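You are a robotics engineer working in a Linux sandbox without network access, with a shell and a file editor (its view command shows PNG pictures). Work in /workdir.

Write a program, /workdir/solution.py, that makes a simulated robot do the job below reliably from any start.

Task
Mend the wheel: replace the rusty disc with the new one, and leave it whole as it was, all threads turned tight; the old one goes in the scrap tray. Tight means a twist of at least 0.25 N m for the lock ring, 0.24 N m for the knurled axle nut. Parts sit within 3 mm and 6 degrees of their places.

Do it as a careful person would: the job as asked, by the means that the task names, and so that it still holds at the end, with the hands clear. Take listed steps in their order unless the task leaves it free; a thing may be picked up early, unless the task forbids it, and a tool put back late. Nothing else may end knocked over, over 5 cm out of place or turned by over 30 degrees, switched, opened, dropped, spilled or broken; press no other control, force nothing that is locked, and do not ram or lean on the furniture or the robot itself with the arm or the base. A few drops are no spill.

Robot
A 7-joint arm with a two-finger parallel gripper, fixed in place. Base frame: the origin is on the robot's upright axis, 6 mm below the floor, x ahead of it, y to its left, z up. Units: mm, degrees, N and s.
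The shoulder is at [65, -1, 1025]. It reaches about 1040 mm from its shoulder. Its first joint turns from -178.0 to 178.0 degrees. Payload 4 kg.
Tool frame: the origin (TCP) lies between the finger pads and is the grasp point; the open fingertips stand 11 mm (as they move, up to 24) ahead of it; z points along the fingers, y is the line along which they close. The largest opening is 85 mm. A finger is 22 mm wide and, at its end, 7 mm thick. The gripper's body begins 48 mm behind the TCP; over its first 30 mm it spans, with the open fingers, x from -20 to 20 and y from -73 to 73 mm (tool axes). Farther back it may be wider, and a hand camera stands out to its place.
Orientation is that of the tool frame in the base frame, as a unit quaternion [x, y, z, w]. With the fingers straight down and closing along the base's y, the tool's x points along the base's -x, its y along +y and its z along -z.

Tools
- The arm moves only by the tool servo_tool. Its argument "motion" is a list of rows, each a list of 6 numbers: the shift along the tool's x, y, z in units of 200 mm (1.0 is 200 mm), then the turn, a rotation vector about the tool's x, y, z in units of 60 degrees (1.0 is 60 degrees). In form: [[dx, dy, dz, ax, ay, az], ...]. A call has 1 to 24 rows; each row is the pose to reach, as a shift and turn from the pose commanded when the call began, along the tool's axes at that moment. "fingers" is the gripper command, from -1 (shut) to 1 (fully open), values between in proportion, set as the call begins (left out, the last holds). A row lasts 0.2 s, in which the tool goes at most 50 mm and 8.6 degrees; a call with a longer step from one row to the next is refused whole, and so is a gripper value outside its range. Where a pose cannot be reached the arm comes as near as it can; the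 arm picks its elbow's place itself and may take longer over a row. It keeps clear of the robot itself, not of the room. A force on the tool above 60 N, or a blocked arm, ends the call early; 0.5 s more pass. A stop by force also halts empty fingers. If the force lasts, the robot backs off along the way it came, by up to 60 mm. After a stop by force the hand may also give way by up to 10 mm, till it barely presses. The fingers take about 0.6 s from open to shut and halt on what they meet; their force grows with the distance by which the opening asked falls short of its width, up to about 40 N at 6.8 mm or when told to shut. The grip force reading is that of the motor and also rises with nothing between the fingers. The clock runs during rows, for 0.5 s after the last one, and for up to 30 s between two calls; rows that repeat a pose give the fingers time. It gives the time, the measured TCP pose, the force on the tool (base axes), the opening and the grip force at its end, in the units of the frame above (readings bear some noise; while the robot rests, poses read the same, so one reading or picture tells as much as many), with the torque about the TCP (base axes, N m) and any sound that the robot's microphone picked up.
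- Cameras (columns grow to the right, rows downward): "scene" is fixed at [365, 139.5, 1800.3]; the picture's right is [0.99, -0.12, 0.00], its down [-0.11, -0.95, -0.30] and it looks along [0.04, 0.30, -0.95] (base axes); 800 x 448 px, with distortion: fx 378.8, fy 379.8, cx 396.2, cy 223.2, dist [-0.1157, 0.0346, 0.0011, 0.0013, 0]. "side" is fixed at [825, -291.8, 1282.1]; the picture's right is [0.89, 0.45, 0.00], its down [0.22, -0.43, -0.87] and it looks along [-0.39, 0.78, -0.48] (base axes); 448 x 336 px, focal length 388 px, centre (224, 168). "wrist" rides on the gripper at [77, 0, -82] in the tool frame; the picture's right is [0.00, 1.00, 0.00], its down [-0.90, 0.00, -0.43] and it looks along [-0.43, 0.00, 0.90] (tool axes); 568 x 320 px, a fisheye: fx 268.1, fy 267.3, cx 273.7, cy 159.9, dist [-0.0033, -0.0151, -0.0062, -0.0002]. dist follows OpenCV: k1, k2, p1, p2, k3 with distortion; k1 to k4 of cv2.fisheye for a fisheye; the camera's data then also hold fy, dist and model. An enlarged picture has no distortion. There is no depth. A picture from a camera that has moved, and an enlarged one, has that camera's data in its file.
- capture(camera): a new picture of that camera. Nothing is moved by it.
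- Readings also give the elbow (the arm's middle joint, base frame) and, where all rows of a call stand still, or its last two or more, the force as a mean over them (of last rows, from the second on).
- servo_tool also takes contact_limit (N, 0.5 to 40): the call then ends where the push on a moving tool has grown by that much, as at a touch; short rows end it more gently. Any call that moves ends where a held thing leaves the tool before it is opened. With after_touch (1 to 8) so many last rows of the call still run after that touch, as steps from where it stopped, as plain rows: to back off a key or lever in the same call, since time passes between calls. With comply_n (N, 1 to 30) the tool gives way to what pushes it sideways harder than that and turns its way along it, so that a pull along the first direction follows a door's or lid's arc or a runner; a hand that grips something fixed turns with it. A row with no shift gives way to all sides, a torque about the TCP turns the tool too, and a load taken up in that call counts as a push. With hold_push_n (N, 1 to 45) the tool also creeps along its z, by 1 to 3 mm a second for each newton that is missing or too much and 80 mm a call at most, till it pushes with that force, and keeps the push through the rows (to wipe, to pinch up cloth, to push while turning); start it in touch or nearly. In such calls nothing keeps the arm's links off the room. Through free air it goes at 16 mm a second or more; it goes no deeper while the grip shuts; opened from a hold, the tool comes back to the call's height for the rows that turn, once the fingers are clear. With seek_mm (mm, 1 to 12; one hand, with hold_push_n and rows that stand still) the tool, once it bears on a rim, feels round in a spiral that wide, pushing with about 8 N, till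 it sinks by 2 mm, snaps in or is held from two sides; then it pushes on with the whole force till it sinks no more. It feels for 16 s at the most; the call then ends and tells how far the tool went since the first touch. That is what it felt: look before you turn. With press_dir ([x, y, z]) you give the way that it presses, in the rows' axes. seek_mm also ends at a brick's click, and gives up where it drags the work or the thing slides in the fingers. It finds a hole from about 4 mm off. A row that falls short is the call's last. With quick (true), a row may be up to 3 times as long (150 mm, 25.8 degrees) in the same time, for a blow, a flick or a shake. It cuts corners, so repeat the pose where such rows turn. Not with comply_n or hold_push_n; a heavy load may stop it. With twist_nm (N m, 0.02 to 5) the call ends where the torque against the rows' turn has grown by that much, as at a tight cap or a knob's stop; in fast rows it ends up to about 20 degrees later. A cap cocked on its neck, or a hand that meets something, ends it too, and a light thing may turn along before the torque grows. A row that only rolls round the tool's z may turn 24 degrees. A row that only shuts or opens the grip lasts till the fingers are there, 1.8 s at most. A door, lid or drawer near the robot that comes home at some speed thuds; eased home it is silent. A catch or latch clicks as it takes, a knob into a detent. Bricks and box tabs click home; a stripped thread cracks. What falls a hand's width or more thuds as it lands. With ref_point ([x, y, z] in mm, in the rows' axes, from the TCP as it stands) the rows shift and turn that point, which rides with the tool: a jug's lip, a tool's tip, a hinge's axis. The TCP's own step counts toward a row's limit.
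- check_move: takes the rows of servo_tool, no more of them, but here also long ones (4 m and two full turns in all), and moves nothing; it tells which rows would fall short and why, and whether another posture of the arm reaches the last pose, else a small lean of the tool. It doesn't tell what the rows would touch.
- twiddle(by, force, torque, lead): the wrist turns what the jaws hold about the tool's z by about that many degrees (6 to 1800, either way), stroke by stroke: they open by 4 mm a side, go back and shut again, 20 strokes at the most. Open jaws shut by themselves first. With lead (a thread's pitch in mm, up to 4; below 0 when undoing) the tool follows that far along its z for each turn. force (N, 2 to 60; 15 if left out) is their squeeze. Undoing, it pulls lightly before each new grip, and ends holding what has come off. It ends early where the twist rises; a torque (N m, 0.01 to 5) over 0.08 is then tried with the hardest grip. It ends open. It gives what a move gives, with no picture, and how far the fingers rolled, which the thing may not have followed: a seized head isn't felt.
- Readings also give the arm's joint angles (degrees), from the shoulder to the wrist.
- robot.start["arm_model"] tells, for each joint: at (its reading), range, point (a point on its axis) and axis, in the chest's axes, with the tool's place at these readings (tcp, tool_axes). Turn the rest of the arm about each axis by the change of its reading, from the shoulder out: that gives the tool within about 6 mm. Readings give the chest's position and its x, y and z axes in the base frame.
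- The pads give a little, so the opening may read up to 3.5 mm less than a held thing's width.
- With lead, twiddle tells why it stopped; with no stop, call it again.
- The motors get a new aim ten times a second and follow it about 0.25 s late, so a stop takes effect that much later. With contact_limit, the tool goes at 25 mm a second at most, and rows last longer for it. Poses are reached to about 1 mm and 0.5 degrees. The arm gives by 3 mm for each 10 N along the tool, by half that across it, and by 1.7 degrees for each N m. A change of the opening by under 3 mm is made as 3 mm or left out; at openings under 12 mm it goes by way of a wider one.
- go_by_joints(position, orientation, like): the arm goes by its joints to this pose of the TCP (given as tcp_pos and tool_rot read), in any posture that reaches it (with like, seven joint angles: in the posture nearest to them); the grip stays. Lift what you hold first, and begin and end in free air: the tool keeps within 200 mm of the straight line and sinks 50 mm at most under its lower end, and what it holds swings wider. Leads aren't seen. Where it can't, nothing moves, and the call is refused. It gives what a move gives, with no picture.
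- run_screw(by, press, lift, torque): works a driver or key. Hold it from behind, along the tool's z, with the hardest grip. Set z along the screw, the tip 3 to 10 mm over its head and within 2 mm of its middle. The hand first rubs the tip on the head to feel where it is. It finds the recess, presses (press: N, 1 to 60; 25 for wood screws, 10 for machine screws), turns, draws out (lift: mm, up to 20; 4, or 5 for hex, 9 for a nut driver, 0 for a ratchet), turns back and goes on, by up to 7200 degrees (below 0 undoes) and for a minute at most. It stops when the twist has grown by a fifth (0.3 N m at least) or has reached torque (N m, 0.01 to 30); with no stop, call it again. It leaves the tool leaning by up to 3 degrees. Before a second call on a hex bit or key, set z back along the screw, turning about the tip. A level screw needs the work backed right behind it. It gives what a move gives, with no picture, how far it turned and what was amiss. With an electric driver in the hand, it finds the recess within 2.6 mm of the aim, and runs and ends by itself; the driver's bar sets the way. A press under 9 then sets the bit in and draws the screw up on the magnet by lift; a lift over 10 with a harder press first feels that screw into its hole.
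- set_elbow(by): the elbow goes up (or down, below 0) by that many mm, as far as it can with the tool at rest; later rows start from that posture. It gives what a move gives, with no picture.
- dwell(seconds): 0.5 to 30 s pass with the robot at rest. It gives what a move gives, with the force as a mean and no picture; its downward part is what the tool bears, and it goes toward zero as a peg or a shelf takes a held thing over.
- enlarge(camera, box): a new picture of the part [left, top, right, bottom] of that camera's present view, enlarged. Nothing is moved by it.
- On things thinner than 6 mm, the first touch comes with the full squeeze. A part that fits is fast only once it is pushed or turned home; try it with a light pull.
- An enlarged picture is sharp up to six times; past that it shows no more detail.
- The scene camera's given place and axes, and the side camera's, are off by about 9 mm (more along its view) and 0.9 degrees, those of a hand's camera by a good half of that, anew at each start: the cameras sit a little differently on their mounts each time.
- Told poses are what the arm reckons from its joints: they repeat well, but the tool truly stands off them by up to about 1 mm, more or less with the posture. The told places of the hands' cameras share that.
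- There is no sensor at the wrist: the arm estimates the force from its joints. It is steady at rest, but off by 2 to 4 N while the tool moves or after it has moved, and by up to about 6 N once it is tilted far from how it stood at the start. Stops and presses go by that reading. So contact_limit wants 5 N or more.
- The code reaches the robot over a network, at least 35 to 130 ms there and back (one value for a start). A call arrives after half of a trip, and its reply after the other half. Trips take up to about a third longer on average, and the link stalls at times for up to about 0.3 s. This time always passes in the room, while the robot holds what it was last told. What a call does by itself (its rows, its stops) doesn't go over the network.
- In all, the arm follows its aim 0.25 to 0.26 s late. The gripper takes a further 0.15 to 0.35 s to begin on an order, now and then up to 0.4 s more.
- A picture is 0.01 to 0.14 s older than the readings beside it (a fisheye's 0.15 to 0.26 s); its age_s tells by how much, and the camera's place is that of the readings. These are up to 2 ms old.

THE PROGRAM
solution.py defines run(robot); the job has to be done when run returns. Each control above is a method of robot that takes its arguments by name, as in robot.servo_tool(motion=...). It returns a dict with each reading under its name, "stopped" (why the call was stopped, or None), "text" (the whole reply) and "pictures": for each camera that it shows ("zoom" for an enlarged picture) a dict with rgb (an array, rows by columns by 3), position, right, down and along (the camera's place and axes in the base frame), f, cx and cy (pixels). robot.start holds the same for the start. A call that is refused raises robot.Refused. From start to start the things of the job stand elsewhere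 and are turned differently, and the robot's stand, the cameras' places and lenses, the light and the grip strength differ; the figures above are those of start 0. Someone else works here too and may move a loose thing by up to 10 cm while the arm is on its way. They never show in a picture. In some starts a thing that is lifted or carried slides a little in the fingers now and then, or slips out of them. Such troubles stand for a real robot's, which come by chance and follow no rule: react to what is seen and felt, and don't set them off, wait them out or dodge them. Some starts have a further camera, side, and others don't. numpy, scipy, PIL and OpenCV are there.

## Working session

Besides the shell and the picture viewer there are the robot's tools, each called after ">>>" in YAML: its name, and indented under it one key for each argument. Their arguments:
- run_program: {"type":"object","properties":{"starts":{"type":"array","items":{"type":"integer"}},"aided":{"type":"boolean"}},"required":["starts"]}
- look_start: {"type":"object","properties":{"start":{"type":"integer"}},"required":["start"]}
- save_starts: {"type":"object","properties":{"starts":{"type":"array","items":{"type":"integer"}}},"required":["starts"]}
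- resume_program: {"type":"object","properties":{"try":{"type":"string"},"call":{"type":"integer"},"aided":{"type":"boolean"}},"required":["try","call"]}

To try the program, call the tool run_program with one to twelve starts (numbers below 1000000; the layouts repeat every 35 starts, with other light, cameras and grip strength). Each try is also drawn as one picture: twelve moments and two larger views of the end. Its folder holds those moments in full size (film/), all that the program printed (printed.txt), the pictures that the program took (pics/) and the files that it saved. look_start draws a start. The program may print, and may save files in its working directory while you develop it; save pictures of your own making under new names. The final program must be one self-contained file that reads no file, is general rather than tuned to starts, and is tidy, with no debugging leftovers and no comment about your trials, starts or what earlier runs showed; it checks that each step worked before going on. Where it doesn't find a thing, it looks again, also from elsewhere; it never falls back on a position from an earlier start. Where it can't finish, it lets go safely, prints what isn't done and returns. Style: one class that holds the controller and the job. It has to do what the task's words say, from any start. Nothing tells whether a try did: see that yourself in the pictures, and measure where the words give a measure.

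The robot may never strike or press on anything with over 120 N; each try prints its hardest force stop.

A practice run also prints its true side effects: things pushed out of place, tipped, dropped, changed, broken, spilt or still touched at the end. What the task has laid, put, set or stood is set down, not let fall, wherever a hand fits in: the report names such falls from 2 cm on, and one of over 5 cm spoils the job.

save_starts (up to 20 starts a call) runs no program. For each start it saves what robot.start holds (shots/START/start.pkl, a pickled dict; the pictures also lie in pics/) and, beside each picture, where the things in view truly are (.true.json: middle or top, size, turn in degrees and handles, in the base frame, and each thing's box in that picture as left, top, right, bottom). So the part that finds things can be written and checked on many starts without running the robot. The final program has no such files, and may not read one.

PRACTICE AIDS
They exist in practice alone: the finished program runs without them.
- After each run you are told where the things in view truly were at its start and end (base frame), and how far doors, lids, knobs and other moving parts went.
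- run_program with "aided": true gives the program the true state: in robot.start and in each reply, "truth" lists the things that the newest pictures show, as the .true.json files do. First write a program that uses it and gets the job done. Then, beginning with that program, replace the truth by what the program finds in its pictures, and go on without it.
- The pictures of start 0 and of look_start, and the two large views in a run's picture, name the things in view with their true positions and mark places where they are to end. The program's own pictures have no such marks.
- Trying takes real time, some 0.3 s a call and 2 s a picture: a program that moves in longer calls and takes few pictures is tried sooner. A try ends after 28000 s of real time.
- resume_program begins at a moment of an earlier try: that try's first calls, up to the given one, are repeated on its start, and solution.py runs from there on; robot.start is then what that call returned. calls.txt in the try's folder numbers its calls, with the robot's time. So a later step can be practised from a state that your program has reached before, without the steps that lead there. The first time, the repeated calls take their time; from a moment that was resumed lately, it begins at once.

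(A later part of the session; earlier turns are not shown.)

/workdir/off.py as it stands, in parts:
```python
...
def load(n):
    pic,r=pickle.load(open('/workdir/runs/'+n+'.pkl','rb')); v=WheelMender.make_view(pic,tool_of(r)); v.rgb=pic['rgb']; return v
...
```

```bash
cd /workdir; cat src/c_vision.py
```

```text
    # ---------------------------------------------------------------- seeing

    @staticmethod
    def turn(vector):
        """The rotation matrix of a rotation vector in degrees."""
        return Rotation.from_rotvec(vector, degrees=True).as_matrix()

    @staticmethod
    def fingertips(opening):
        """How far the fingertips stand ahead of the TCP."""
        return 11 + 57.15 * (np.sqrt(1 - (opening / 114.3 - 0.094) ** 2) - 0.759)

    def hand_boxes(self, opening):
        """The gripper's body and fingers as boxes (low corner, high corner) in the tool frame."""
        half, tip = opening / 2, self.fingertips(opening)
        boxes = [((-22, -45, -110), (22, 45, -47))]
        for x, inner, outer, back, front in ((11.5, 0, 8, 39, 0), (9, 5, 17, 45, 8),
                                             (21, 0, 40, 90, 37)):
            boxes += [((-x, half + inner, tip - back), (x, half + outer, tip - front)),
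                      ((-x, -half - outer, tip - back), (x, -half - inner, tip - front))]
        return np.array(boxes)

    @staticmethod
    def make_view(picture, tool=None):
        """A picture with its camera; tool is the hand's state if that camera rides on it."""
        image = 20 * np.sqrt(picture["rgb"].astype(np.float32) + 8)
        return Record(
            image=cv2.GaussianBlur(image, (0, 0), 0.8), tool=tool, fields={},
            axes=np.column_stack([picture[k] for k in ("right", "down", "along")]),
            origin=np.array(picture["position"], float),
            focal=np.array([picture["f"], picture.get("fy", picture["f"])]),
            centre=np.array([picture["cx"], picture["cy"]]),
            model=picture.get("model"), dist=picture.get("dist"))

    def eye(self, view):
        """The camera's axes and place, with the calibration of the hand's camera applied."""
        if view.tool is None:
            return view.axes, view.origin
        return (view.axes @ self.turn(self.camera_error[3:]),
                view.origin + view.axes @ self.camera_error[:3])

    def project(self, view, points):
        """The pixels (column, row) at which points of the base frame appear."""
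        axes, origin = self.eye(view)
        x, y, z = np.moveaxis((points - origin) @ axes, -1, 0)
        if view.model == "fisheye":
            off = np.hypot(x, y) + 1e-9
            angle = np.arctan2(off, z)
            bent = np.minimum(angle, 1.3)
            scale = angle * np.polyval([*view.dist[::-1], 1], bent ** 2) / off
            u, v = x * scale, y * scale
        else:
            u, v = x / np.maximum(z, 1), y / np.maximum(z, 1)
            if view.dist is not None:
                k1, k2, p1, p2, k3 = view.dist
                r2 = np.minimum(u * u + v * v, 2)
                scale = 1 + r2 * (k1 + r2 * (k2 + r2 * k3))
                u, v = (u * scale + 2 * p1 * u * v + p2 * (r2 + 2 * u * u),
                        v * scale + 2 * p2 * u * v + p1 * (r2 + 2 * v * v))
        return np.stack([u, v], axis=-1) * view.focal + view.centre

    def visible(self, view, points, things):
        """Which points are in the picture and hidden neither by the things nor by the hand."""
        eye = self.eye(view)[1]
        pixels = self.project(view, points)
        seen = ((pixels > 3) & (pixels < np.array(view.image.shape[1::-1]) - 4)).all(axis=1)
        if view.model == "fisheye":
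            seen &= np.linalg.norm(pixels - view.centre, axis=1) < 1.02 * view.focal[0]
        for thing in things:
            start = (points - thing.origin) @ thing.axes
            ray = (eye - points) @ thing.axes + 1e-9
            a, b, c = (np.einsum("ij,ij->i", p[:, :2], q[:, :2])
                       for p, q in ((ray, ray), (ray, start), (start, start)))
            for inner, outer, low, high in thing.solids:
                ends = (np.array([[low + 0.35], [high - 0.35]]) - start[:, 2]) / ray[:, 2]
                first, last = np.maximum(ends.min(axis=0), 0), np.minimum(ends.max(axis=0), 1)
                t = np.array([np.clip(-b / a, first, last), first, last])
                off = a * t * t + 2 * b * t + c
                seen &= ~((last > first) & (off[0] < (outer - 0.35) ** 2)
                          & (off.max(axis=0) > (inner + 0.35) ** 2))
        if view.tool is not None:
            start = (points - view.tool.origin) @ view.tool.axes
            ray = (eye - points) @ view.tool.axes + 1e-9
            for low, high in self.hand_boxes(view.tool.opening):
                near, far = (low - 1 - start) / ray, (high + 1 - start) / ray
                seen &= (np.minimum(np.maximum(near, far).min(axis=1), 1)
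                         < np.maximum(np.minimum(near, far).max(axis=1), 0))
        return seen

    def outline(self, view, thing):
        """The thing's visible edges: their points, and the picture's unit normals there."""
        segments = thing.edges @ thing.axes.T + thing.origin
        segments = segments[self.visible(view, segments[:, 0], [thing, *self.besides(thing)])]
        ends = self.project(view, segments)
        normals = (ends[:, 1] - ends[:, 0])[:, ::-1] * [1, -1]
        return segments[:, 0], normals / (np.linalg.norm(normals, axis=1, keepdims=True) + 1e-12)

    def resolution(self, view, point):
        """Pixels per millimetre at a point."""
        return view.focal[0] / np.linalg.norm(point - self.eye(view)[1])

    @staticmethod
    def edge_field(view, shrink):
        """Edge directions of the shrunk picture, as doubled angles of length up to one."""
        if shrink not in view.fields:
            image = cv2.GaussianBlur(view.image, (0, 0), 0.7 * shrink)[::shrink, ::shrink]
            slope = (cv2.Sobel(image, -1, 1, 0) + 1j * cv2.Sobel(image, -1, 0, 1)) / 8
            doubled = (slope ** 2).sum(axis=2)
            view.fields[shrink] = np.pad(doubled / (np.abs(doubled) + 20), 1)
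        return view.fields[shrink]

    def match(self, view, thing, shifts, tolerance):
        """How well the picture shows the thing at each shift from its pose, from -1 to 1."""
        points, normals = self.outline(view, thing)
        scores = np.zeros(len(shifts))
        if len(points) < 20:
            return scores
        some = np.linspace(0, len(points) - 1, min(len(points), 150)).astype(int)
        points, doubled = points[some], (normals[some] @ [1, -1j]) ** 2
        shrink = max(1, round(0.6 * tolerance * self.resolution(view, thing.origin)))
        field = self.edge_field(view, shrink)
        for k in range(0, len(shifts), 2000):
            pixels = self.project(view, points + shifts[k:k + 2000, None]) / shrink + 1.5
            cells = np.clip(pixels, 0, np.array(field.shape[::-1]) - 1).astype(int)
            scores[k:k + 2000] = (field[cells[..., 1], cells[..., 0]] @ doubled).real / len(points)
        return scores

    @staticmethod
    def grid(reach, step):
        """Shifts on a lattice, out to the given reach along each of three axes."""
        spans = [step * np.arange(-(r // step), r // step + 1) for r in reach]
        return np.stack(np.meshgrid(*spans, indexing="ij"), axis=-1).reshape(-1, 3)

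    def spins(self, thing, count):
        """The thing's axes, turned about its own axis through one period of its symmetry."""
        count = count if thing.period else 1
        return [thing.axes @ self.turn(UP * thing.period * k / count) for k in range(count)]

    def search(self, views, thing, attitudes, shifts, tolerance):
        """Moves the thing to the attitude and shift that match best; returns that match."""
        best = None
        for thing.axes in attitudes:
            scores = np.mean([self.match(v, thing, shifts, tolerance) for v in views], 0)
            if best is None or scores.max() > best[0]:
                best = scores.max(), thing.axes, shifts[scores.argmax()]
        score, thing.axes, shift = best
        thing.origin = thing.origin + shift
        return score

    def edge_offsets(self, view, points, normals, reach):
        """How far along each normal the picture's likeliest edge lies, and its weight."""
        steps = np.arange(-reach - 1, reach + 2)
        profile = 0
        for side in (-1, 0, 1):
            start = self.project(view, points) + side * normals[:, ::-1] * [1, -1]
            line = (start[:, None] + steps[:, None] * normals[:, None]).astype(np.float32)
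            profile += cv2.remap(view.image, line, None, cv2.INTER_LINEAR,
                                 borderMode=cv2.BORDER_REPLICATE)
        slope = np.linalg.norm(profile[:, 2:] - profile[:, :-2], axis=2) / 6
        before, here, after = slope[:, :-2], slope[:, 1:-1], slope[:, 2:]
        offset = steps[2:-2] + 0.5 * (before - after) / np.minimum(before - 2 * here + after, -1e-6)
        strength = np.where((here >= before) & (here > after) & (here > 2), here, 0)
        rating = np.minimum(strength, 25) ** 0.7 * np.exp(-0.5 * (offset / (0.6 * reach)) ** 2)
        pick = np.arange(len(points)), rating.argmax(axis=1)
        return np.where(strength[pick] > 0, offset[pick], reach), np.minimum(strength[pick] / 12, 1)

    def refine(self, views, thing, slack, reaches, frame=np.eye(3), seen_at=None):
        """Fits the thing's pose to the edges in the views; returns the share of edges found.

        slack is how far the pose may be off: three shifts and three turns, in the given frame.
        Given seen_at, where each view alone puts the thing, the camera's mount is fitted too.
        """
        calibrate = seen_at is not None
        jitter = 0.25 if len(views) > 1 else 1e-3
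        prior = np.r_[slack, np.repeat([5, 1] if calibrate else [1e-4, 1e-4], 3),
                      np.full(3 * len(views), jitter)] ** -2.0
        total = np.zeros(len(prior))
        if calibrate:
            total[12:] = (seen_at - thing.origin).ravel()
        for reach in reaches:
            rows, found = [], []
            for k, view in enumerate(views):
                own = slice(12 + 3 * k, 15 + 3 * k)
                points, normals = self.outline(view, thing)
                if len(points) < 10:
                    continue
                points = points + total[own]
                scale = self.resolution(view, thing.origin)
                span = max(3, int(reach * scale) + 2)
                offsets, weights = self.edge_offsets(view, points, normals, span)
                moved = self.project(view, points[:, None] + 0.1 * np.eye(3))
                pull = np.einsum("nij,nj->ni", moved - self.project(view, points)[:, None],
                                 normals) / 0.1
                jacobian = np.zeros((len(points), len(prior)))
                jacobian[:, 0:3], jacobian[:, own] = pull @ frame, pull
                jacobian[:, 3:6] = np.radians(np.cross(points - thing.origin, pull)) @ frame
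                jacobian[:, 6:9] = -pull @ view.axes
                jacobian[:, 9:12] = -np.radians(np.cross(points - view.origin, pull)) @ view.axes
                rows.append((jacobian, offsets, weights, np.full(len(points), max(0.5, span / 6))))
                found.append(np.abs(offsets) < 1 + 0.08 * scale)
            if not rows:
                return 0.0
            jacobian, offsets, weights, spread = (np.concatenate(part) for part in zip(*rows))
            step = np.zeros(len(prior))
            for softness in (3, 3, 1, 1, 1, 1):
                misfit = (jacobian @ step - offsets) / (softness * spread)
                weighted = jacobian.T * (weights / (1 + misfit ** 2))
                step = np.linalg.solve(weighted @ jacobian + np.diag(prior),
                                       weighted @ offsets - prior * total)
            total += step
            thing.origin = thing.origin + frame @ step[0:3]
            thing.axes = self.turn(frame @ step[3:6]) @ thing.axes
            if calibrate:
                self.camera_error = self.camera_error + step[6:12]
        self.debug_total = total
        return np.concatenate(found).mean()
```

```bash
cd /workdir; cat src/d_motion.py src/e_find.py
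```

```text
    # ---------------------------------------------------------------- moving

    @staticmethod
    def wrap(angle, period=360.0):
        return (angle + period / 2) % period - period / 2

    @staticmethod
    def bearing(vector):
        return np.degrees(np.arctan2(vector[1], vector[0]))

    @staticmethod
    def apart(points, other):
        """The level distance between points."""
        return np.linalg.norm((points - other)[..., :2], axis=-1)

    def heading(self, point):
        """The direction of a point from the arm's first joint."""
        return self.bearing(point - SHOULDER)

    def attitude(self, yaw, lean=0.0):
        """Tool axes with the camera towards yaw and the fingers leaning that way too."""
        return self.turn(UP * yaw) @ np.diag([1.0, -1.0, -1.0]) @ self.turn([0, lean, 0])

    def reachable(self, point, axes):
        """Whether the arm, elbow up, can hold the tool so."""
        wrist = point - HAND * axes[:, 2] - SHOULDER
        span = np.linalg.norm(wrist)
        if not 380 < span < UPPER_ARM + FOREARM - 6:
            return False
        sag = np.degrees(np.arccos((span ** 2 + FOREARM ** 2 - UPPER_ARM ** 2)
                                   / (2 * span * FOREARM)))
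        hinge = np.cross(UP, wrist)
        forearm = self.turn(hinge / np.linalg.norm(hinge) * sag) @ wrist / span
        return forearm @ axes[:, 2] > np.cos(np.radians(114))

    def note(self, reply):
        """Keeps a reply's readings; a held part rides with the tool."""
        self.reading = reply
        self.tool = Record(axes=Rotation.from_quat(reply["tool_rot"]).as_matrix(),
                           origin=np.array(reply["tcp_pos"], float), opening=reply["grip_width"])
        if self.held:
            self.held.axes = self.tool.axes @ self.hold.axes
            self.held.origin = self.tool.origin + self.tool.axes @ self.hold.origin

    def adopt_pose(self):
        """Takes the measured pose as the commanded one, with the yaw on the wrist's own turn."""
        axes = self.tool.axes
        near = self.heading(self.tool.origin) + self.reading["joint angles"][6]
        self.aim = Record(origin=self.tool.origin.copy(), axes=axes, checks=0,
                          yaw=near + self.wrap(self.bearing(axes[:, 1]) + 90 - near),
                          lean=np.degrees(np.arctan2(axes[2, 0], -axes[2, 2])))

    def rest(self):
        """Lets the arm settle in free air, and corrects the reckoning of the commanded pose."""
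        self.note(self.robot.dwell(seconds=0.5))
        aim = self.aim
        aim.checks = min(aim.checks + 1, 4)
        twist = Rotation.from_matrix(self.tool.axes @ aim.axes.T).as_rotvec(degrees=True)
        aim.origin = aim.origin + (self.tool.origin - aim.origin) / (aim.checks + 1)
        aim.axes = self.turn(twist / (aim.checks + 1)) @ aim.axes
        self.check_hold()

    def check_hold(self):
        if self.held and ("left the tool" in (self.reading["stopped"] or "")
                          or self.tool.opening < self.held.width - 8):
            part, self.held = self.held, None
            part.lost = True
            raise self.Mishap(f"the {part.name} slipped out of the fingers")

    def servo(self, rows, **options):
        """Runs rows of shifts (mm) and turns (degrees); returns False if a limit ended them."""
        motion = np.array(rows, float) / [200, 200, 200, 60, 60, 60]
        self.note(self.robot.servo_tool(motion=motion.tolist(), **options))
        stop = self.reading["stopped"] or ""
        short = "out of reach" in self.reading["text"]
        if short or "hold_push_n" in options or (stop and "row's line" not in stop):
            self.adopt_pose()
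        self.check_hold()
        if short or (stop and "asked" not in stop and "hold_push_n" not in options):
            raise self.Mishap(stop or "a pose was out of reach")
        return not stop

    def follow(self, poses, **options):
        """Goes through poses (x, y, z, yaw, lean); returns False if a touch ended the move."""
        for first in range(0, len(poses), 20):
            aim, leg = self.aim, poses[first:first + 20]
            rows = [np.r_[(pose[:3] - aim.origin) @ aim.axes, Rotation.from_matrix(
                aim.axes.T @ self.attitude(*pose[3:])).as_rotvec(degrees=True)] for pose in leg]
            arrived, end = self.servo(rows, **options), leg[-1]
            if not arrived:
                start = np.r_[aim.origin, aim.yaw, aim.lean]
                way = end - start
                done = (self.tool.origin - aim.origin) @ way[:3] / (way[:3] @ way[:3] + 1e-9)
                end, aim.checks = start + way * np.clip(done, 0, 1), 0
            aim.origin, (aim.yaw, aim.lean), aim.axes = end[:3], end[3:], self.attitude(*end[3:])
            if not arrived:
                return False
        return True

    def line(self, point, yaw, lean, step):
        """Poses on the straight way to a goal; what is None stays as it is."""
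        aim = self.aim
        start = np.r_[aim.origin, aim.yaw, aim.lean]
        way = np.r_[aim.origin if point is None else point, aim.yaw if yaw is None else yaw,
                    aim.lean if lean is None else lean] - start
        count = int(max(np.linalg.norm(way[:3]) / step, np.linalg.norm(way[3:]) / 8)) + 1
        return start + way * np.arange(1, count + 1)[:, None] / count

    def move(self, point=None, yaw=None, lean=None, step=45.0, **options):
        return self.follow(self.line(point, yaw, lean, step), **options)

    def feel(self, point, step=4.0):
        """Moves slowly to a point; returns False if something was touched on the way."""
        return self.move(point, step=step, contact_limit=TOUCH)

    def clear_height(self, points):
        """The least heights at which the TCP passes over everything at these points."""
        hang = 26.0
        if self.held:
            hang = max(hang, self.tool.origin[2] - self.underside(self.held))
        near_axle = self.apart(points, self.wheel.origin) < 110
        return self.wheel.origin[2] + np.where(near_axle, AXLE_TIP, TYRE_TOP) + hang + 12

    def rise(self):
        height = self.clear_height(self.aim.origin)
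        if self.aim.origin[2] < height - 4:
            self.move(np.r_[self.aim.origin[:2], height], step=25)

    def travel(self, point, yaw=None, lean=0.0):
        """Goes to a point, or as far over it as is clear, passing over the wheel and its axle."""
        self.rise()
        poses = self.line(point, yaw, lean, 30.0)
        need = self.clear_height(poses[:, :3])
        rows_apart = np.abs(np.subtract.outer(*[np.arange(len(poses))] * 2))
        poses[:, 2] = np.maximum(poses[:, 2], (need - 30 * rows_apart).max(axis=1))
        poses[:, 2] = np.minimum(poses[:, 2], self.aim.origin[2] + 34 * (rows_apart[0] + 1))
        self.follow(poses)

    def roll(self, angle, rise=0.0, step=23.0, **options):
        """Turns the upright tool anticlockwise seen from above; False if a twist ended it."""
        count = int(abs(angle) / step) + 1
        rows = [np.array([0, 0, -rise, 0, 0, -angle]) * k / count for k in range(1, count + 1)]
        if not self.servo(rows, **options):
            return False
        self.aim.origin = self.aim.origin - self.aim.axes[:, 2] * rise
        self.aim.axes, self.aim.yaw = self.aim.axes @ self.turn(-UP * angle), self.aim.yaw + angle
        return True

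    def set_opening(self, opening):
        if abs(opening - self.tool.opening) > 3:
            self.servo([np.zeros(6)], fingers=float(np.clip(opening / 42.5 - 1, -1, 1)))

    def look(self, point=None, radius=None, settle=True):
        """A view from the hand: all of it, or enlarged round a point."""
        if settle:
            self.rest()
        if point is None:
            picture = self.robot.capture(camera="wrist")["pictures"]["wrist"]
            return self.make_view(picture, self.tool)
        self.lens.axes = self.tool.axes @ self.mount.axes
        self.lens.origin = self.tool.origin + self.tool.axes @ self.mount.origin
        return self.enlarge("wrist", self.lens, point, radius)

    def enlarge(self, camera, whole, point, radius):
        """An enlarged view of the part of a camera's whole view that lies round a point."""
        size = np.array(whole.image.shape[1::-1])
        half = int(np.clip(radius * self.resolution(whole, point), 45, size[1] // 2))
        middle = np.clip(self.project(whole, point), half, size - half).astype(int)
        reply = self.robot.enlarge(camera=camera, box=np.r_[middle - half, middle + half].tolist())
        return self.make_view(reply["pictures"]["zoom"], whole.tool and self.tool)

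    # ---------------------------------------------------------------- finding

    def scan(self, views, thing, centre, reach, step, attitudes):
        """The likeliest poses of a thing round a centre, as (match, axes, origin), best first."""
        tile = step * (2 * round(50 / step) + 1)
        shifts = self.grid((tile / 2, tile / 2, 0), step)
        hits = []
        for middle in centre + self.grid((reach + tile / 2, reach + tile / 2, 0), tile):
            if 300 < self.apart(middle, SHOULDER) < 1000:
                for view in views:
                    thing.origin, thing.axes = middle, attitudes[0]
                    shown = len(self.outline(view, thing)[0]) / len(thing.edges)
                    if shown > 0.2:
                        score = self.search([view], thing, attitudes, shifts, step)
                        hits.append((score * shown ** 0.5, thing.axes, thing.origin))
        thing.origin, best = None, []
        for hit in sorted(hits, key=lambda hit: -hit[0]):
            if all(self.apart(hit[2], other[2]) > thing.radius for other in best):
                best.append(hit)
        return best

    def fit_lying_flat(self, view, thing, reach, lift=1.0):
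        """Fits a level thing within reach of its pose; lift is the doubt about its height."""
        thing.axes = self.turn(UP * self.bearing(thing.axes[:, 0]))
        step = 3.0 if thing.radius > 60 else 2.0
        if reach > step:
            self.search([view], thing, self.spins(thing, 10 if thing.radius > 60 else 1),
                        self.grid((reach, reach, 0), step), step)
        if thing.radius > 60:
            reaches = (5, 4, 3, 2, 1, 0.6, 0.4) if reach > step else (2, 1, 0.6, 0.4)
        else:
            self.search([view], thing, self.spins(thing, 6), self.grid((2, 2, lift), 0.5), 0.7)
            reaches = (0.6, 0.4, 0.3, 0.2)
        return self.refine([view], thing, [5, 5, lift, 1e-3, 1e-3, 5], reaches)

    def place_stack(self):
        for part in self.stack:
            part.origin = self.wheel.origin + UP * getattr(part, "level", part.seat)

    def fit_wheel(self, view, reach, lift=0.4):
        """Fits the wheel's pose, by its disc or its bare hub; keeps the old pose if that fails."""
        wheel, before = self.wheel, (self.wheel.axes, self.wheel.origin)
        marks = self.stack[0].edges + UP * DISC_SEAT if self.stack else self.hub_edges
        found = 0.0
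        for span in sorted({0, reach}):
            wheel.axes, wheel.origin = before
            if span:
                for part in self.stack:
                    part.origin = None
                wheel.edges = self.rim_edges
                self.search([view], wheel, [wheel.axes], self.grid((span, span, 0), 4), 4)
            self.place_stack()
            wheel.edges = np.vstack([marks, self.tip_edges])
            found = self.fit_lying_flat(view, wheel, 9 if span else 0, lift)
            if found > FOUND + 0.1:
                break
        if found < FOUND:
            wheel.axes, wheel.origin = before
        elif self.table:
            wheel.origin[2] = before[1][2]
        self.place_stack()
        return found >= FOUND

    def find_wheel(self):
        """Finds the wheel anywhere: the scene camera says where to look first."""
        wheel, upright = self.wheel, [np.eye(3)]
        height = USUAL_TABLE_HEIGHT if wheel.origin is None else wheel.origin[2]
        centre = np.r_[SHOULDER[:2], height]
        for part in self.stack:
            part.origin = None
        for heading in (None, None, 45, 0, -45, -90, 90, 135):
            wheel.edges = self.rim_edges
            if heading is None:
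                scene = self.make_view(self.robot.capture(camera="scene")["pictures"]["scene"])
                hits = self.scan([scene], wheel, centre, 900, 6, upright)
                if not hits:
                    continue
                heading = self.heading(hits[0][2])
            self.swing_to(heading, height + 320)
            for _, axes, origin in self.scan([self.look()], wheel, centre, 900, 5, upright)[:2]:
                wheel.axes, wheel.origin = axes, origin
                if self.fit_wheel(self.look(origin + UP * DISC_SEAT, 120, False), 20, 12):
                    return
            for thing in (wheel, *self.stack):
                thing.origin = None
        raise self.Mishap("the wheel was not found")

    def swing_to(self, heading, height):
        """Swings the hand round the robot, close in and high up, to look out in a direction."""
        self.move(np.r_[self.aim.origin[:2], max(self.aim.origin[2], height - 120)])
        start, turned = self.heading(self.aim.origin), self.aim.yaw
        legs = int(abs(heading - start) / 50) + 1
        for k in range(1, legs + 1):
            way = self.turn(UP * (start + (heading - start) * k / legs))[:, 0]
            self.move(np.r_[(SHOULDER + 440 * way)[:2], height],
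                      turned + (heading + 110 - turned) * k / legs, 0.0)

    def calibrate(self):
        """Finds the error of the camera's mount from views all round the axle, and the wheel's
        height by a touch on the axle's tip. Returns wide views of the table."""
        wheel, views, seen_at, wide = self.wheel, [], [], []
        heading = self.heading(wheel.origin)
        for height, turns in ((210, (110, 0, -110)), (158, (-150, -90, -30, 30, 90, 150))):
            for turn in turns:
                if turn == turns[0]:
                    self.move(wheel.origin + UP * height, heading + turn, 0.0)
                else:
                    self.roll(heading + turn - self.aim.yaw)
                view = self.look(wheel.origin + UP * 80, 100 if height > 200 else 80)
                if not self.fit_wheel(view, 30, 5):
                    raise self.Mishap("the wheel was lost from view")
                views.append(view)
                seen_at.append(wheel.origin)
                if height > 200:
                    wide.append(self.look(settle=False))
        wheel.origin = np.mean(seen_at, axis=0)
        self.place_stack()
        found = self.refine(views, wheel, [20, 20, 20, 0.1, 0.1, 5], (2, 2, 2, 1, 1, 0.6, 0.4),
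                            seen_at=np.array(seen_at))
        if found < FOUND:
            self.camera_error = np.zeros(6)
            raise self.Mishap("the views of the wheel do not agree")
        self.move(wheel.origin + UP * (AXLE_TIP + 45), heading + 90)
        self.set_opening(0)
        if self.feel(wheel.origin + UP * (AXLE_TIP + 8), step=2.0):
            raise self.Mishap("the axle was not where it was seen")
        error = self.tool.origin[2] - self.fingertips(0) - AXLE_TIP - wheel.origin[2]
        self.camera_error[:3] += error * UP @ views[0].axes
        wheel.origin = wheel.origin + error * UP
        self.place_stack()
        return wide

    def map_table(self, views):
        """Marks where the views show bare table, and how much room there is at each place."""
        cells = self.wheel.origin + self.grid((600, 600, 0), 5)
        side = int(np.sqrt(len(cells)))
        open_ground = np.ones(len(cells), bool)
        for thing in self.besides(None):
            open_ground &= self.apart(cells, thing.origin) > thing.radius + 25
        round_wheel = self.apart(cells, self.wheel.origin) < 2 * TYRE_RADIUS
        votes = np.zeros(len(cells))
        for view in views:
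            seen = open_ground & self.visible(view, cells, self.besides(None))
            pixels = self.project(view, cells).astype(np.float32).reshape(side, side, 2)
            colour = np.log(cv2.remap(view.image, pixels, None, cv2.INTER_LINEAR,
                                      borderMode=cv2.BORDER_REPLICATE)).reshape(-1, 3)
            colour -= np.median(colour[seen & round_wheel], axis=0)
            shade = colour.mean(axis=1)
            plain = (np.abs(shade) < 0.17) & (np.abs(colour - shade[:, None]).max(axis=1) < 0.05)
            votes += seen * np.where(plain, 1.0, -0.9)
        foreign = cv2.morphologyEx((votes < 0).astype(np.uint8).reshape(side, side),
                                   cv2.MORPH_OPEN, np.ones((3, 3), np.uint8))
        room = 5 * cv2.distanceTransform(1 - foreign, cv2.DIST_L2, 5).ravel()
        self.table = Record(cells=cells[votes > 0], room=room[votes > 0])

    def free_spot(self, part):
        """A bare place on the table, in reach and near the wheel, with room for the fingers."""
        cells = self.table.cells
        margin = np.minimum(self.table.room - part.radius - 20, 685 - self.apart(cells, SHOULDER))
        for other in self.besides(part):
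            margin = np.minimum(margin, self.apart(cells, other.origin) - other.radius
                                - max(part.radius + 20, 65))
        merit = (np.minimum(self.table.room, 130) + 10 * np.minimum(margin, 0)
                 - 0.3 * self.apart(cells, self.wheel.origin))
        if margin[merit.argmax()] < -20:
            raise self.Mishap(f"there is no room for the {part.name}")
        return cells[merit.argmax()].copy()

    def find_on_table(self, thing, views):
        """Finds the tray or the new disc, in these views or else in new ones."""
        centre, heading = self.wheel.origin, self.heading(self.wheel.origin)
        for turn in (None, 30, -30, 0):
            if turn is not None:
                self.swing_to(heading + turn, centre[2] + 320)
                views = [self.look()]
            thing.axes = np.eye(3)
            for _, axes, origin in self.scan(views, thing, centre, 520, 4, self.spins(thing, 9))[:2]:
                thing.axes, thing.origin = axes, origin
                if max(self.fit_lying_flat(view, thing, 0) for view in views) > FOUND:
                    return
        thing.origin = None
        raise self.Mishap(f"the {thing.name} was not found")
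```

```bash
cd /workdir; cat spy.py body.py off.py; ls runs | tail -30; ls old
```

```text
import pickle, time as _time
np.set_printoptions(precision=2, suppress=True, linewidth=200)
class Spy:
    def __init__(s, robot):
        s._r = robot; s.start = robot.start; s.Refused = robot.Refused; s.views = []; s.last = None; s.n = 0; s.truth = {}; s.quiet = False
    def __getattr__(s, name):
        f = getattr(s._r, name)
        def call(**kw):
            r = f(**kw); s.n += 1
            for th in r.get('truth', []) or []:
                if 'centre' in th or th['name'] not in s.truth: s.truth[th['name']] = th
            if 'tcp_pos' in r:
                s.last = {k: v for k, v in r.items() if k not in ('pictures', 'truth')}
                if name != 'dwell':
                    R = Rotation.from_quat(r['tool_rot']).as_matrix()
                    o = {k: (round(v, 2) if isinstance(v, float) else v) for k, v in kw.items() if k != 'motion'}
                    print('  #%d %.0fs' % (s.n, r['time']), r['tcp_pos'], 'y%.1f' % (np.degrees(np.arctan2(R[1, 1], R[0, 1])) + 90), 'tilt', np.degrees(R[:2, 2]).round(1), 'j7', r['joint angles'][6], 'F', r['wrist_force'], 'Tz', r['wrist_torque'][2], 'g', r['grip_width'], r['grip_force'], o if o else '')
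                std = ('time', 'tcp_pos', 'tool_rot', 'wrist_force', 'wrist_torque', 'grip_width', 'grip_force', 'joint angles', 'elbow', 'chest', 'joints allow', 'mean force', 'stops so far', 'truth')
                for l in r['text'].split('\n'):
                    if not l.startswith(std): print('      |', l[:300].replace("; the commanded pose now lies on the row's line, as far along as the tool got", ''))
            for cam, p in (r.get('pictures') or {}).items():
                print('  #%d picture %d %s' % (s.n, len(s.views), cam))
                s.views.append((cam, {k: v for k, v in p.items() if k != 'rgb'}, s.last, r.get('truth')))
                pickle.dump(s.views, open('views.pkl', 'wb'))
            return r
        return call

def run(robot):
    spy = Spy(robot); m = WheelMender(spy); t0 = _time.process_time()
    def show(th, name):
        t = spy.truth.get(name, {}); print('==', th.name, th.origin, 'yaw %.1f' % m.bearing(th.axes[:, 0]), 'true', t.get('centre', t.get('top')), t.get('yaw'), t.get('foot_top_z'), 'cpu %.1f' % (_time.process_time() - t0))
    m.find_wheel(); show(m.wheel, 'rear scooter wheel'); print(m.reading['joint angles'])
    wide = m.calibrate(); show(m.wheel, 'rear scooter wheel'); print('== cal', m.camera_error, m.debug_total[12:].reshape(-1, 3).T)
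    m.move(m.wheel.origin + UP * 180); m.set_opening(85)
    h = m.heading(m.wheel.origin)
    for y in (165, -165, 165):
        m.roll(h + y - m.aim.yaw); print(m.reading['joint angles'])
    m.find_on_table(m.tray, wide); show(m.tray, 'scrap tray')
    m.find_on_table(m.new_disc, wide); show(m.new_disc, 'new disc')
    m.map_table(wide)
    pickle.dump((m.camera_error, [(t.axes, t.origin) for t in m.things]), open('state.pkl', 'wb'))
    for p in (m.nut, m.spacer, m.ring):
        p.origin = m.free_spot(p); print('== spot', p.origin)
# offline helpers
import pickle,json,glob,sys,time,numpy as np,cv2
from scipy.spatial.transform import Rotation
np.set_printoptions(precision=2,suppress=True,linewidth=200)
src=''.join(open(f).read() for f in sorted(glob.glob('/workdir/src/[a-y]_*.py')))
exec(compile(src,'core','exec'))
def blank():
    m=WheelMender.__new__(WheelMender); m.make_things(); m.camera_error=np.zeros(6); return m
def tool_of(r): return Record(axes=Rotation.from_quat(r['tool_rot']).as_matrix(),origin=np.array(r['tcp_pos'],float),opening=r['grip_width'])
def load(n):
    pic,r=pickle.load(open('/workdir/runs/'+n+'.pkl','rb')); v=WheelMender.make_view(pic,tool_of(r)); v.rgb=pic['rgb']; return v
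def shot(i,cam='scene'):
    s=pickle.load(open(f'/workdir/shots/{i}/start.pkl','rb')); t={}
    for th in json.load(open(f'/workdir/shots/{i}/pics/000_scene.true.json'))['things']: t.setdefault(th['name'],th)
    v=WheelMender.make_view(s['pictures'][cam],tool_of(s) if cam=='wrist' else None); v.rgb=s['pictures'][cam]['rgb']; return v,t
def paint(m,v,things,others=(),size=568,im=None):
    im=v.rgb[:,:,::-1].copy() if im is None else im
    for th in things:
        P,n=m.outline(v,th,[o for o in [*things,*others] if o is not th])
        if len(P)==0: continue
        off,w=m.edge_offsets(v,P,n,3); sc=m.resolution(v,th.origin)
        for q,o in zip(m.project(v,P),off): cv2.circle(im,tuple((q*16).astype(int)),14,(0,255,0) if abs(o)<1+.08*sc else (255,0,255),-1,cv2.LINE_AA,4)
    k=size/max(im.shape[:2]); return cv2.resize(im,None,fx=k,fy=k,interpolation=cv2.INTER_AREA)
def sheet(ims,cols=3,name='/workdir/pics/a.png'):
    H=max(i.shape[0] for i in ims); W=max(i.shape[1] for i in ims)
    ims=[cv2.copyMakeBorder(i,0,H-i.shape[0],0,W-i.shape[1],0) for i in ims]
    while len(ims)%cols: ims.append(ims[0]*0)
    cv2.imwrite(name,np.vstack([np.hstack(ims[i:i+cols]) for i in range(0,len(ims),cols)]))
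def yaw_of(th): return np.degrees(np.arctan2(th.axes[1,0],th.axes[0,0]))
def tilt_of(th): return np.degrees(th.axes[:2,2])
def run_views(run):
    L=pickle.load(open(f'/workdir/runs/{run}/views.pkl','rb'))
    files=sorted(glob.glob(f'/workdir/runs/{run}/pics/*.png')); files=[f for f in files if not f.split('/')[-1].startswith('000_')]
    files.sort(key=lambda f:int(f.split('/')[-1].split('_')[0])); files=files[len(files)-len(L):]
    def get(k):
        cam,p,r,tr=L[k]; p=dict(p,rgb=cv2.imread(files[k])[:,:,::-1].copy())
        v=WheelMender.make_view(p,tool_of(r) if np.linalg.norm(np.array(p['position'])-r['tcp_pos'])<150 else None); v.rgb=p['rgb']; v.truth={t['name']:t for t in tr or []}; v.file=files[k]; v.r=r; return v
    get.n=len(L); return get
def bundle(m,obs,x0,sig,reaches):
    # obs: (view, fn) ; fn(x) sets calibration etc. and returns (thing, others)
    x=np.array(x0,float); x0=x.copy(); sig=np.array(sig,float)
    for reach in reaches:
        rows=[]
        for v,fn,idx in obs:
            th,ot=fn(x); seg=th.edges@th.axes.T+th.origin; ok=m.visible(v,seg[:,0],[th,*ot]); P,n=m.outline(v,th,ot)
            sc=m.resolution(v,th.origin); span=max(3,int(reach*sc)+2); off,w=m.edge_offsets(v,P,n,span); u=m.project(v,P)
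            J=np.zeros((len(P),len(x)))
            for j in idx:
                y=x.copy(); y[j]+=.01; th,ot=fn(y); J[:,j]=((m.project(v,th.edges[ok,0]@th.axes.T+th.origin)-u)*n).sum(1)/.01
            rows.append((J,off,w,np.full(len(P),max(.5,span/6))))
        J,off,w,sp=(np.concatenate(p) for p in zip(*rows)); dx=np.zeros(len(x))
        for soft in (3,3,1,1,1,1):
            e=(J@dx-off)/(soft*sp); Wt=J.T*(w/(1+e**2)); A=Wt@J+np.diag(sig**-2.); dx=np.linalg.solve(A,Wt@off-(x-x0)/sig**2)
        x=x+dx
    print('n',len(off),'med',np.median(np.abs(off)),'in1',(np.abs(off)<1).mean())
    return x,np.sqrt(np.diag(np.linalg.inv(A)))
003_start0
004_start0
005_start0
006_start0
007_start0
008_start0
009_start0
010_start0
011_start0
012_start0
013_start0
014_start0
015_start18
015_start26
015_start27
015_start30
015_start34
015_start6
body.py
fit0.py
lib.py
lib2.py
t1.py
t2.py
t3.py
t4.py
t5.py
```

View /workdir/start0/pics/000_scene.png

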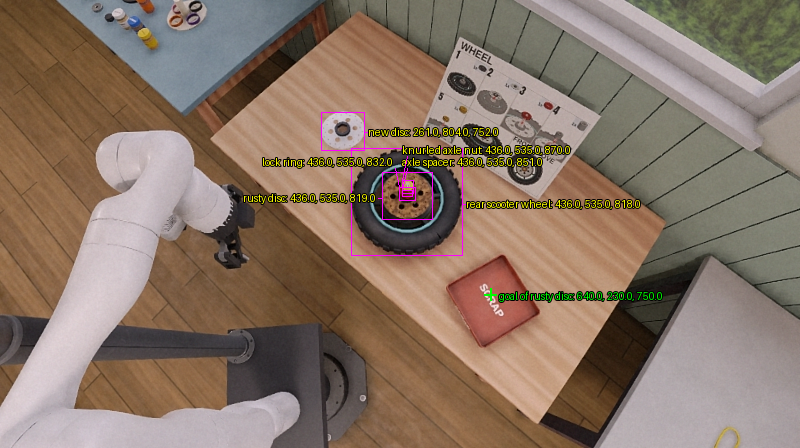

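```bash
cd /workdir; cat old/body.py | head -120; for r in 007 008 009 010 011 013 014; do echo "=== $r"; wc -l runs/${r}_start0/printed.txt; done; ls runs/015_start18 runs/015_start18/pics; cat runs/015_start27/printed.txt | head -20
```

```text
def run(robot):
    b=M(robot)
    W=np.array([436.6,534.7]); z0=746; N=np.array([261,804.])
    at=lambda z,xy=W:[xy[0],xy[1],z0+z]
    h=b.head(W)
    def views(name,P,zc,zs,hh,yaws=(110,0,-110),full=False):
        h=b.head(P); k=0
        for y in yaws:
            for z,off in zs:
                R=frame(h+y)
                b.go(np.array(at(z,P))+R@[off[0],off[1],0],h+y,0,hold=1)
                b.zoom('wrist',at(zc,P),hh,f'{name}{k}'); k+=1
        if full: b.save(name+'_full',robot.capture(camera='wrist')['pictures']['wrist'])
    if robot.start.get('time',300)<1:
        b.go(at(240),h+110)
        views('stack',W,80,[(215,(-30,0)),(175,(-10,25))],110,full=True)
        b.go(at(190),h,fingers=-1)
        b.go(at(172),h)
        b.go(at(160),h,step=2,contact_limit=6)
        b.go(at(172),h)
        b.go(at(160),h,step=1,contact_limit=8)
        b.go(at(190),h)
        b.go(at(190,[240,600]),h)
        b.go(at(32,[240,600]),h)
        b.go(at(15,[240,600]),h,step=1.5,contact_limit=8)
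        b.go(at(100,[240,600]),h)
    else:
        b.go(fingers=1)
        views('hub',W,80,[(175,(0,0))],60)
        views('hubw',W,60,[(230,(-40,0))],150,full=True)
        for n,P,zc in (('nut',[239,600],8),('sp',[200,660],14),('ring',[538,360],8)):
            b.go(at(200,P),b.head(P))
            views(n,P,zc,[(60,(0,0))],60,(60,-30,-120) if n=='ring' else (120,30,-60))
            b.go(at(200,P),b.head(P))
        views('tray',[640,230],5,[(200,(-50,0))],150,(0,60),full=True)
=== 007
29 runs/007_start0/printed.txt
=== 008
55 runs/008_start0/printed.txt
=== 009
50 runs/009_start0/printed.txt
=== 010
92 runs/010_start0/printed.txt
=== 011
113 runs/011_start0/printed.txt
=== 013
25 runs/013_start0/printed.txt
=== 014
79 runs/014_start0/printed.txt
runs/015_start18:
calls.txt
film
film.png
pics
printed.txt
solution.py
state.pkl
views.pkl

runs/015_start18/pics:
000_scene.json
000_scene.png
000_side.json
000_side.png
000_wrist.json
000_wrist.png
003_wrist.json
003_wrist.png
004_scene.json
004_scene.png
009_wrist.json
009_wrist.png
010_zoom.json
010_zoom.png
013_zoom.json
013_zoom.png
014_wrist.json
014_wrist.png
018_zoom.json
018_zoom.png
019_wrist.json
019_wrist.png
022_zoom.json
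022_zoom.png
024_wrist.json
024_wrist.png
027_zoom.json
027_zoom.png
031_zoom.json
031_zoom.png
034_zoom.json
034_zoom.png
038_zoom.json
038_zoom.png
041_zoom.json
041_zoom.png
045_zoom.json
045_zoom.png
  #3 picture 0 wrist
  #4 picture 1 scene
  #5 4s [441.1, 2.4, 1109.1] y180.0 tilt [0. 0.] j7 140.6 F [-0.3, -0.1, -0.1] Tz -0.01 g 85.3 0.1 
  #6 7s [371.9, 301.2, 1061.9] y156.5 tilt [-0.  -0.1] j7 76.1 F [1.5, -0.2, -0.5] Tz -0.04 g 85.3 0.1 
      | out of reach, approached as far as the arm can: row 8 (row 8: joint 1 at its end (1 is at the shoulder); short by 13.0 mm and 1.0 degrees)
Traceback (most recent call last):
  File "solution.py", line 741, in run
    m.find_wheel(); show(m.wheel, 'rear scooter wheel'); print(m.reading['joint angles'])
    ~~~~~~~~~~~~^^
  File "solution.py", line 603, in find_wheel
    self.swing_to(heading, height + 320)
    ~~~~~~~~~~~~~^^^^^^^^^^^^^^^^^^^^^^^
  File "solution.py", line 619, in swing_to
    self.move(np.r_[(SHOULDER + 440 * way)[:2], height],
    ~~~~~~~~~^^^^^^^^^^^^^^^^^^^^^^^^^^^^^^^^^^^^^^^^^^^
```

```bash
cd /workdir; cat runs/015_start18/printed.txt | cut -c1-260; python3 -c "
import json
for t in json.load(open('shots/18/pics/000_scene.true.json'))['things']: print(t)
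"; python3 - <<'E'
import pickle
for i in range(40):
    s=pickle.load(open(f'/workdir/shots/{i}/start.pkl','rb')); print(i,s['joint angles'],s['tcp_pos'],list(s['pictures']))
E
```

```text
  #3 picture 0 wrist
  #4 picture 1 scene
  #5 4s [457.0, 48.8, 1096.1] y180.1 tilt [0. 0.] j7 136.9 F [-0.1, -0.1, 0.0] Tz -0.03 g 85.1 0.1 
  #6 6s [423.9, 248.3, 1060.2] y144.3 tilt [0.3 0.1] j7 82.8 F [-0.6, -1.0, -0.6] Tz -0.16 g 85.1 0.1 
  #8 picture 2 wrist
  #9 picture 3 zoom
== wheel [476.28 305.08 735.28] yaw 35.6 true [471.0, 301.0, 807.0] -85.0 [736.0, 879.0] cpu 1.3
[-5.8, 32.3, -68.9, 80.8, 30.1, 86.6, 82.8]
  #10 10s [476.8, 304.6, 945.2] y146.3 tilt [-0.2 -0.4] j7 80.2 F [-0.2, -0.6, -1.3] Tz 0.03 g 85.1 0.2 
  #12 picture 4 zoom
  #13 picture 5 wrist
  #14 13s [476.3, 304.5, 945.5] y36.3 tilt [-0.3 -0.1] j7 13.1 F [0.3, -0.7, -0.9] Tz -0.28 g 85.1 0.2 
  #16 picture 6 zoom
  #17 picture 7 wrist
  #18 17s [476.4, 304.5, 945.6] y-73.7 tilt [ 0.1 -0.1] j7 -73.3 F [0.0, -1.2, -0.7] Tz -0.26 g 85.1 0.0 
  #20 picture 8 zoom
  #21 picture 9 wrist
  #22 21s [464.4, 303.5, 895.2] y246.3 tilt [ 0.1 -0.1] j7 -106.6 F [0.4, -0.4, -0.2] Tz -0.22 g 85.1 0.1 
  #24 picture 10 zoom
  #25 23s [464.6, 303.2, 895.2] y-53.6 tilt [ 0.3 -0.2] j7 -69.5 F [-0.2, -3.1, -0.5] Tz -0.21 g 85.1 0.0 
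  #27 picture 11 zoom
  #28 26s [464.6, 303.1, 895.4] y6.5 tilt [ 0.1 -0.1] j7 -34.1 F [-0.1, -2.0, -0.5] Tz -0.26 g 85.1 0.0 
  #30 picture 12 zoom
  #31 29s [464.5, 303.0, 895.4] y66.4 tilt [0. 0.] j7 0.7 F [0.5, -1.5, -2.2] Tz -0.19 g 85.1 0.1 
  #33 picture 13 zoom
  #34 32s [464.2, 303.2, 895.1] y126.5 tilt [0.1 0.1] j7 40.9 F [0.9, -0.4, -0.1] Tz -0.02 g 85.1 0.1 
  #36 picture 14 zoom
  #37 35s [464.0, 302.9, 895.1] y186.1 tilt [-0.1  0.2] j7 97.5 F [-0.1, -1.6, -0.1] Tz -0.26 g 85.1 0.0 
  #39 picture 15 zoom
  #40 38s [470.4, 301.6, 924.5] y126.1 tilt [ 0.1 -0.2] j7 42.4 F [0.2, -0.7, 0.3] Tz -0.2 g 85.1 0.1 
  #41 40s [470.5, 301.8, 924.7] y126.3 tilt [ 0.1 -0.2] j7 42.5 F [0.3, -0.7, 0.4] Tz -0.21 g 0.0 31.7 {'fingers': -1.0}
  #42 44s [470.1, 301.0, 902.6] y126.1 tilt [ 0.1 -0.2] j7 41.7 F [-0.8, -1.9, 0.5] Tz -0.01 g 0.0 31.6 {'contact_limit': 8.0}
      | stopped in row 15: the force on the tool changed by as much as was asked
== wheel [470.53 301.63 735.08] yaw 32.0 true [471.0, 301.0, 807.0] -85.0 [736.0, 879.0] cpu 2.3
== cal [-6.73 -3.67  1.14 -0.2   0.26 -0.28] [[ 0.03  0.15 -0.18 -0.04 -0.03 -0.05  0.24 -0.03 -0.08]
 [-0.16  0.18  0.13  0.16 -0.01 -0.07  0.08 -0.05 -0.27]
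 [ 0.02  0.21  0.16 -0.19 -0.02  0.15 -0.04 -0.03 -0.27]]
  #43 45s [470.2, 301.6, 915.0] y126.1 tilt [ 0.1 -0.1] j7 42.3 F [0.4, -1.6, 0.3] Tz -0.05 g 0.0 32.0 
  #44 46s [470.2, 301.6, 914.9] y126.1 tilt [ 0.1 -0.1] j7 42.3 F [0.5, -1.6, 0.2] Tz -0.07 g 85.1 0.1 {'fingers': 1.0}
  #45 48s [470.3, 302.0, 915.2] y201.6 tilt [-0.1 -0. ] j7 113.9 F [0.2, -1.8, -0.3] Tz -0.02 g 85.1 0.0 
[1.2, 72.8, -100.1, 83.1, 73.6, 101.7, 113.9]
  #46 53s [470.3, 302.4, 915.3] y230.9 tilt [-0.   0.1] j7 -123.4 F [0.5, -1.5, -0.4] Tz -0.14 g 85.1 0.0 
[74.8, 53.8, 78.7, 86.5, -53.0, 83.1, -123.4]
  #47 59s [470.7, 301.6, 915.4] y201.4 tilt [0.1 0.1] j7 122.1 F [0.1, -1.6, -0.4] Tz -0.22 g 85.1 0.0 
[0.4, 58.6, -79.5, 83.5, 57.5, 84.3, 122.1]
== scrap tray [666.66  -6.69 735.43] yaw 37.6 true [665.0, -11.0, 750.0] -52.0 [736.0, 764.0] cpu 9.7
== new disc [262.35 647.67 734.81] yaw 35.1 true [266.0, 646.0, 742.0] -25.0 [736.0, 748.0] cpu 18.4
== spot [470.53 516.63 735.08]
== spot [345.53 476.63 735.08]
== spot [655.53 191.63 735.08]
{'name': 'rear scooter wheel', 'centre': [471.0, 301.0, 807.0], 'size': [312.0, 312.0, 143.0], 'yaw': -85.0, 'tilt': 0, 'foot_top_z': [736.0, 879.0], 'box': [365, 183, 478, 295]}
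{'name': 'new disc', 'centre': [266.0, 646.0, 742.0], 'size': [135.0, 135.0, 12.0], 'yaw': -25.0, 'tilt': 0, 'foot_top_z': [736.0, 748.0], 'box': [347, 98, 393, 141]}
{'name': 'axle spacer', 'centre': [471.0, 301.0, 841.0], 'size': [29.0, 29.0, 24.0], 'yaw': -85.0, 'tilt': 0, 'foot_top_z': [829.0, 853.0]}
{'name': 'lock ring', 'centre': [471.0, 301.0, 821.0], 'size': [41.0, 41.0, 12.0], 'yaw': 109.0, 'tilt': 0, 'foot_top_z': [815.0, 827.0], 'box': [414, 229, 430, 245]}
{'name': 'knurled axle nut', 'centre': [471.0, 301.0, 862.0], 'size': [31.0, 31.0, 13.0], 'yaw': 161.0, 'tilt': 0, 'foot_top_z': [855.0, 868.0], 'box': [417, 229, 430, 241]}
{'name': 'rusty disc', 'centre': [471.0, 301.0, 809.0], 'size': [135.0, 135.0, 12.0], 'yaw': -86.0, 'tilt': 0, 'foot_top_z': [803.0, 815.0], 'box': [396, 212, 447, 263]}
{'name': 'scrap tray', 'top': [665.0, -11.0, 740.0], 'size': [180.0, 180.0], 'yaw': -52.0}
{'name': 'scrap tray', 'centre': [665.0, -11.0, 750.0], 'size': [190.0, 190.0, 28.0], 'yaw': -52.0, 'tilt': 0, 'foot_top_z': [736.0, 764.0], 'box': [428, 314, 520, 408]}
0 [83.5, 7.4, -1.6, 89.1, 0.3, 83.4, 94.9] [91.5, 365.5, 1096.8] ['scene', 'wrist', 'side']
1 [83.8, 7.0, 0.1, 85.3, 0.0, 87.9, 96.4] [98.7, 362.7, 1120.7] ['scene', 'wrist', 'side']
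2 [92.3, 17.6, -7.1, 86.4, 2.2, 76.2, 80.4] [2.8, 426.2, 1042.0] ['scene', 'wrist', 'side']
3 [-35.7, 25.0, -68.0, 85.9, 23.2, 84.7, 147.4] [454.8, 65.7, 1072.4] ['scene', 'wrist', 'side']
4 [-8.4, 10.6, -38.6, 85.1, 6.7, 86.6, 149.8] [400.0, 146.0, 1111.6] ['scene', 'wrist', 'side']
5 [78.2, 18.7, -1.1, 84.4, 0.3, 76.9, 100.8] [143.1, 433.2, 1042.9] ['scene', 'wrist', 'side']
6 [-48.0, 12.2, 0.9, 85.5, -0.1, 82.4, -131.0] [325.1, -300.2, 1084.5] ['scene', 'wrist', 'side']
7 [23.6, 26.2, -16.2, 72.4, 7.1, 82.3, 140.7] [468.5, 270.9, 1053.3] ['scene', 'wrist', 'side']
8 [23.7, 1.7, -10.2, 87.3, 0.3, 91.0, 146.2] [329.9, 180.4, 1141.8] ['scene', 'wrist', 'side']
9 [69.1, 18.1, 0.0, 86.4, 0.0, 75.5, 110.9] [214.1, 406.9, 1036.8] ['scene', 'wrist', 'side']
10 [11.4, 7.1, 33.1, 84.3, -3.9, 89.7, -158.4] [410.9, -104.7, 1130.8] ['scene', 'wrist', 'side']
11 [-42.0, 33.6, -86.8, 79.7, 33.7, 96.7, 140.3] [458.0, 43.7, 1110.1] ['scene', 'wrist', 'side']
12 [-13.9, 20.5, -46.8, 89.4, 15.2, 76.7, 145.4] [446.0, 137.4, 1040.2] ['scene', 'wrist', 'side']
13 [21.3, 26.5, -20.2, 67.4, 8.9, 87.5, 140.1] [472.2, 268.9, 1079.9] ['scene', 'wrist', 'side']
14 [83.4, 14.1, -1.1, 78.0, 0.2, 88.0, 95.6] [100.1, 413.8, 1112.2] ['scene', 'wrist', 'side']
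15 [44.9, 2.5, -1.1, 89.8, 0.0, 87.7, 134.1] [289.8, 239.7, 1123.5] ['scene', 'wrist', 'side']
16 [46.9, 10.1, 0.2, 89.7, 0.0, 80.3, 133.3] [321.8, 280.1, 1076.5] ['scene', 'wrist', 'side']
17 [57.9, 15.7, -1.1, 81.3, 0.3, 83.0, 121.0] [280.4, 364.3, 1082.4] ['scene', 'wrist', 'side']
18 [-41.5, 35.9, -89.2, 82.1, 36.1, 95.9, 136.9] [456.9, 49.0, 1096.0] ['scene', 'wrist', 'side']
19 [66.1, 4.8, 0.0, 90.3, 0.0, 84.9, 113.8] [199.4, 319.2, 1107.0] ['scene', 'wrist', 'side']
20 [-4.4, 15.8, -38.4, 76.6, 9.8, 90.9, 147.2] [430.7, 160.7, 1127.1] ['scene', 'wrist', 'side']
21 [-29.6, 25.8, -72.8, 78.3, 24.7, 93.2, 140.1] [446.7, 109.3, 1117.5] ['scene', 'wrist', 'side']
22 [94.0, 18.5, -1.0, 84.0, 0.3, 77.4, 84.9] [22.2, 439.3, 1046.2] ['scene', 'wrist', 'side']
23 [-43.2, 26.9, -70.6, 88.2, 25.4, 83.0, 151.4] [459.3, 22.1, 1057.7] ['scene', 'wrist', 'side']
24 [88.9, 8.1, -1.8, 86.4, 0.3, 85.5, 89.3] [56.2, 371.9, 1107.2] ['scene', 'wrist', 'side']
25 [76.6, 19.1, 0.2, 85.3, -0.1, 75.5, 103.5] [162.4, 430.3, 1034.3] ['scene', 'wrist', 'side']
26 [-53.0, 29.3, -92.3, 82.6, 29.6, 97.5, 144.6] [421.7, 17.7, 1129.4] ['scene', 'wrist', 'side']
27 [123.6, -36.6, 80.0, 86.3, 36.4, 98.8, 140.6] [441.1, 2.7, 1109.1] ['scene', 'wrist', 'side']
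28 [96.1, 9.7, -1.9, 90.8, 0.3, 79.4, 81.9] [7.6, 376.3, 1072.9] ['scene', 'wrist', 'side']
29 [69.3, 5.3, -2.1, 86.4, 0.2, 88.2, 108.6] [172.7, 334.5, 1124.6] ['scene', 'wrist', 'side']
30 [74.9, 13.0, -2.4, 80.9, 0.5, 86.1, 102.7] [152.7, 397.1, 1103.8] ['scene', 'wrist', 'side']
31 [41.7, 15.1, -5.9, 86.3, 1.5, 78.6, 132.3] [346.9, 301.4, 1060.0] ['scene', 'wrist', 'side']
32 [57.6, 16.6, -2.6, 85.8, 0.7, 77.7, 119.8] [275.1, 368.0, 1051.4] ['scene', 'wrist', 'side']
33 [85.7, 17.9, -2.0, 87.2, 0.7, 74.9, 92.3] [80.3, 431.9, 1033.8] ['scene', 'wrist', 'side']
34 [75.7, 17.7, -46.2, 92.0, 13.0, 75.9, 56.5] [-77.2, 368.1, 1042.6] ['scene', 'wrist', 'side']
35 [41.6, 26.1, -1.6, 69.9, 0.7, 83.9, 136.9] [425.5, 338.1, 1060.2] ['scene', 'wrist', 'side']
36 [89.6, 21.0, -1.9, 81.6, 0.7, 77.4, 88.4] [51.2, 457.2, 1039.9] ['scene', 'wrist', 'side']
37 [47.0, 14.7, -4.0, 80.3, 1.1, 84.9, 129.0] [329.1, 321.6, 1095.3] ['scene', 'wrist', 'side']
38 [53.6, 33.5, 93.3, 89.4, -33.5, 92.4, -141.3] [459.1, -8.2, 1071.7] ['scene', 'wrist', 'side']
39 [24.7, 13.6, -12.5, 74.5, 3.0, 92.1, 143.2] [398.6, 229.2, 1136.7] ['scene', 'wrist', 'side']
```

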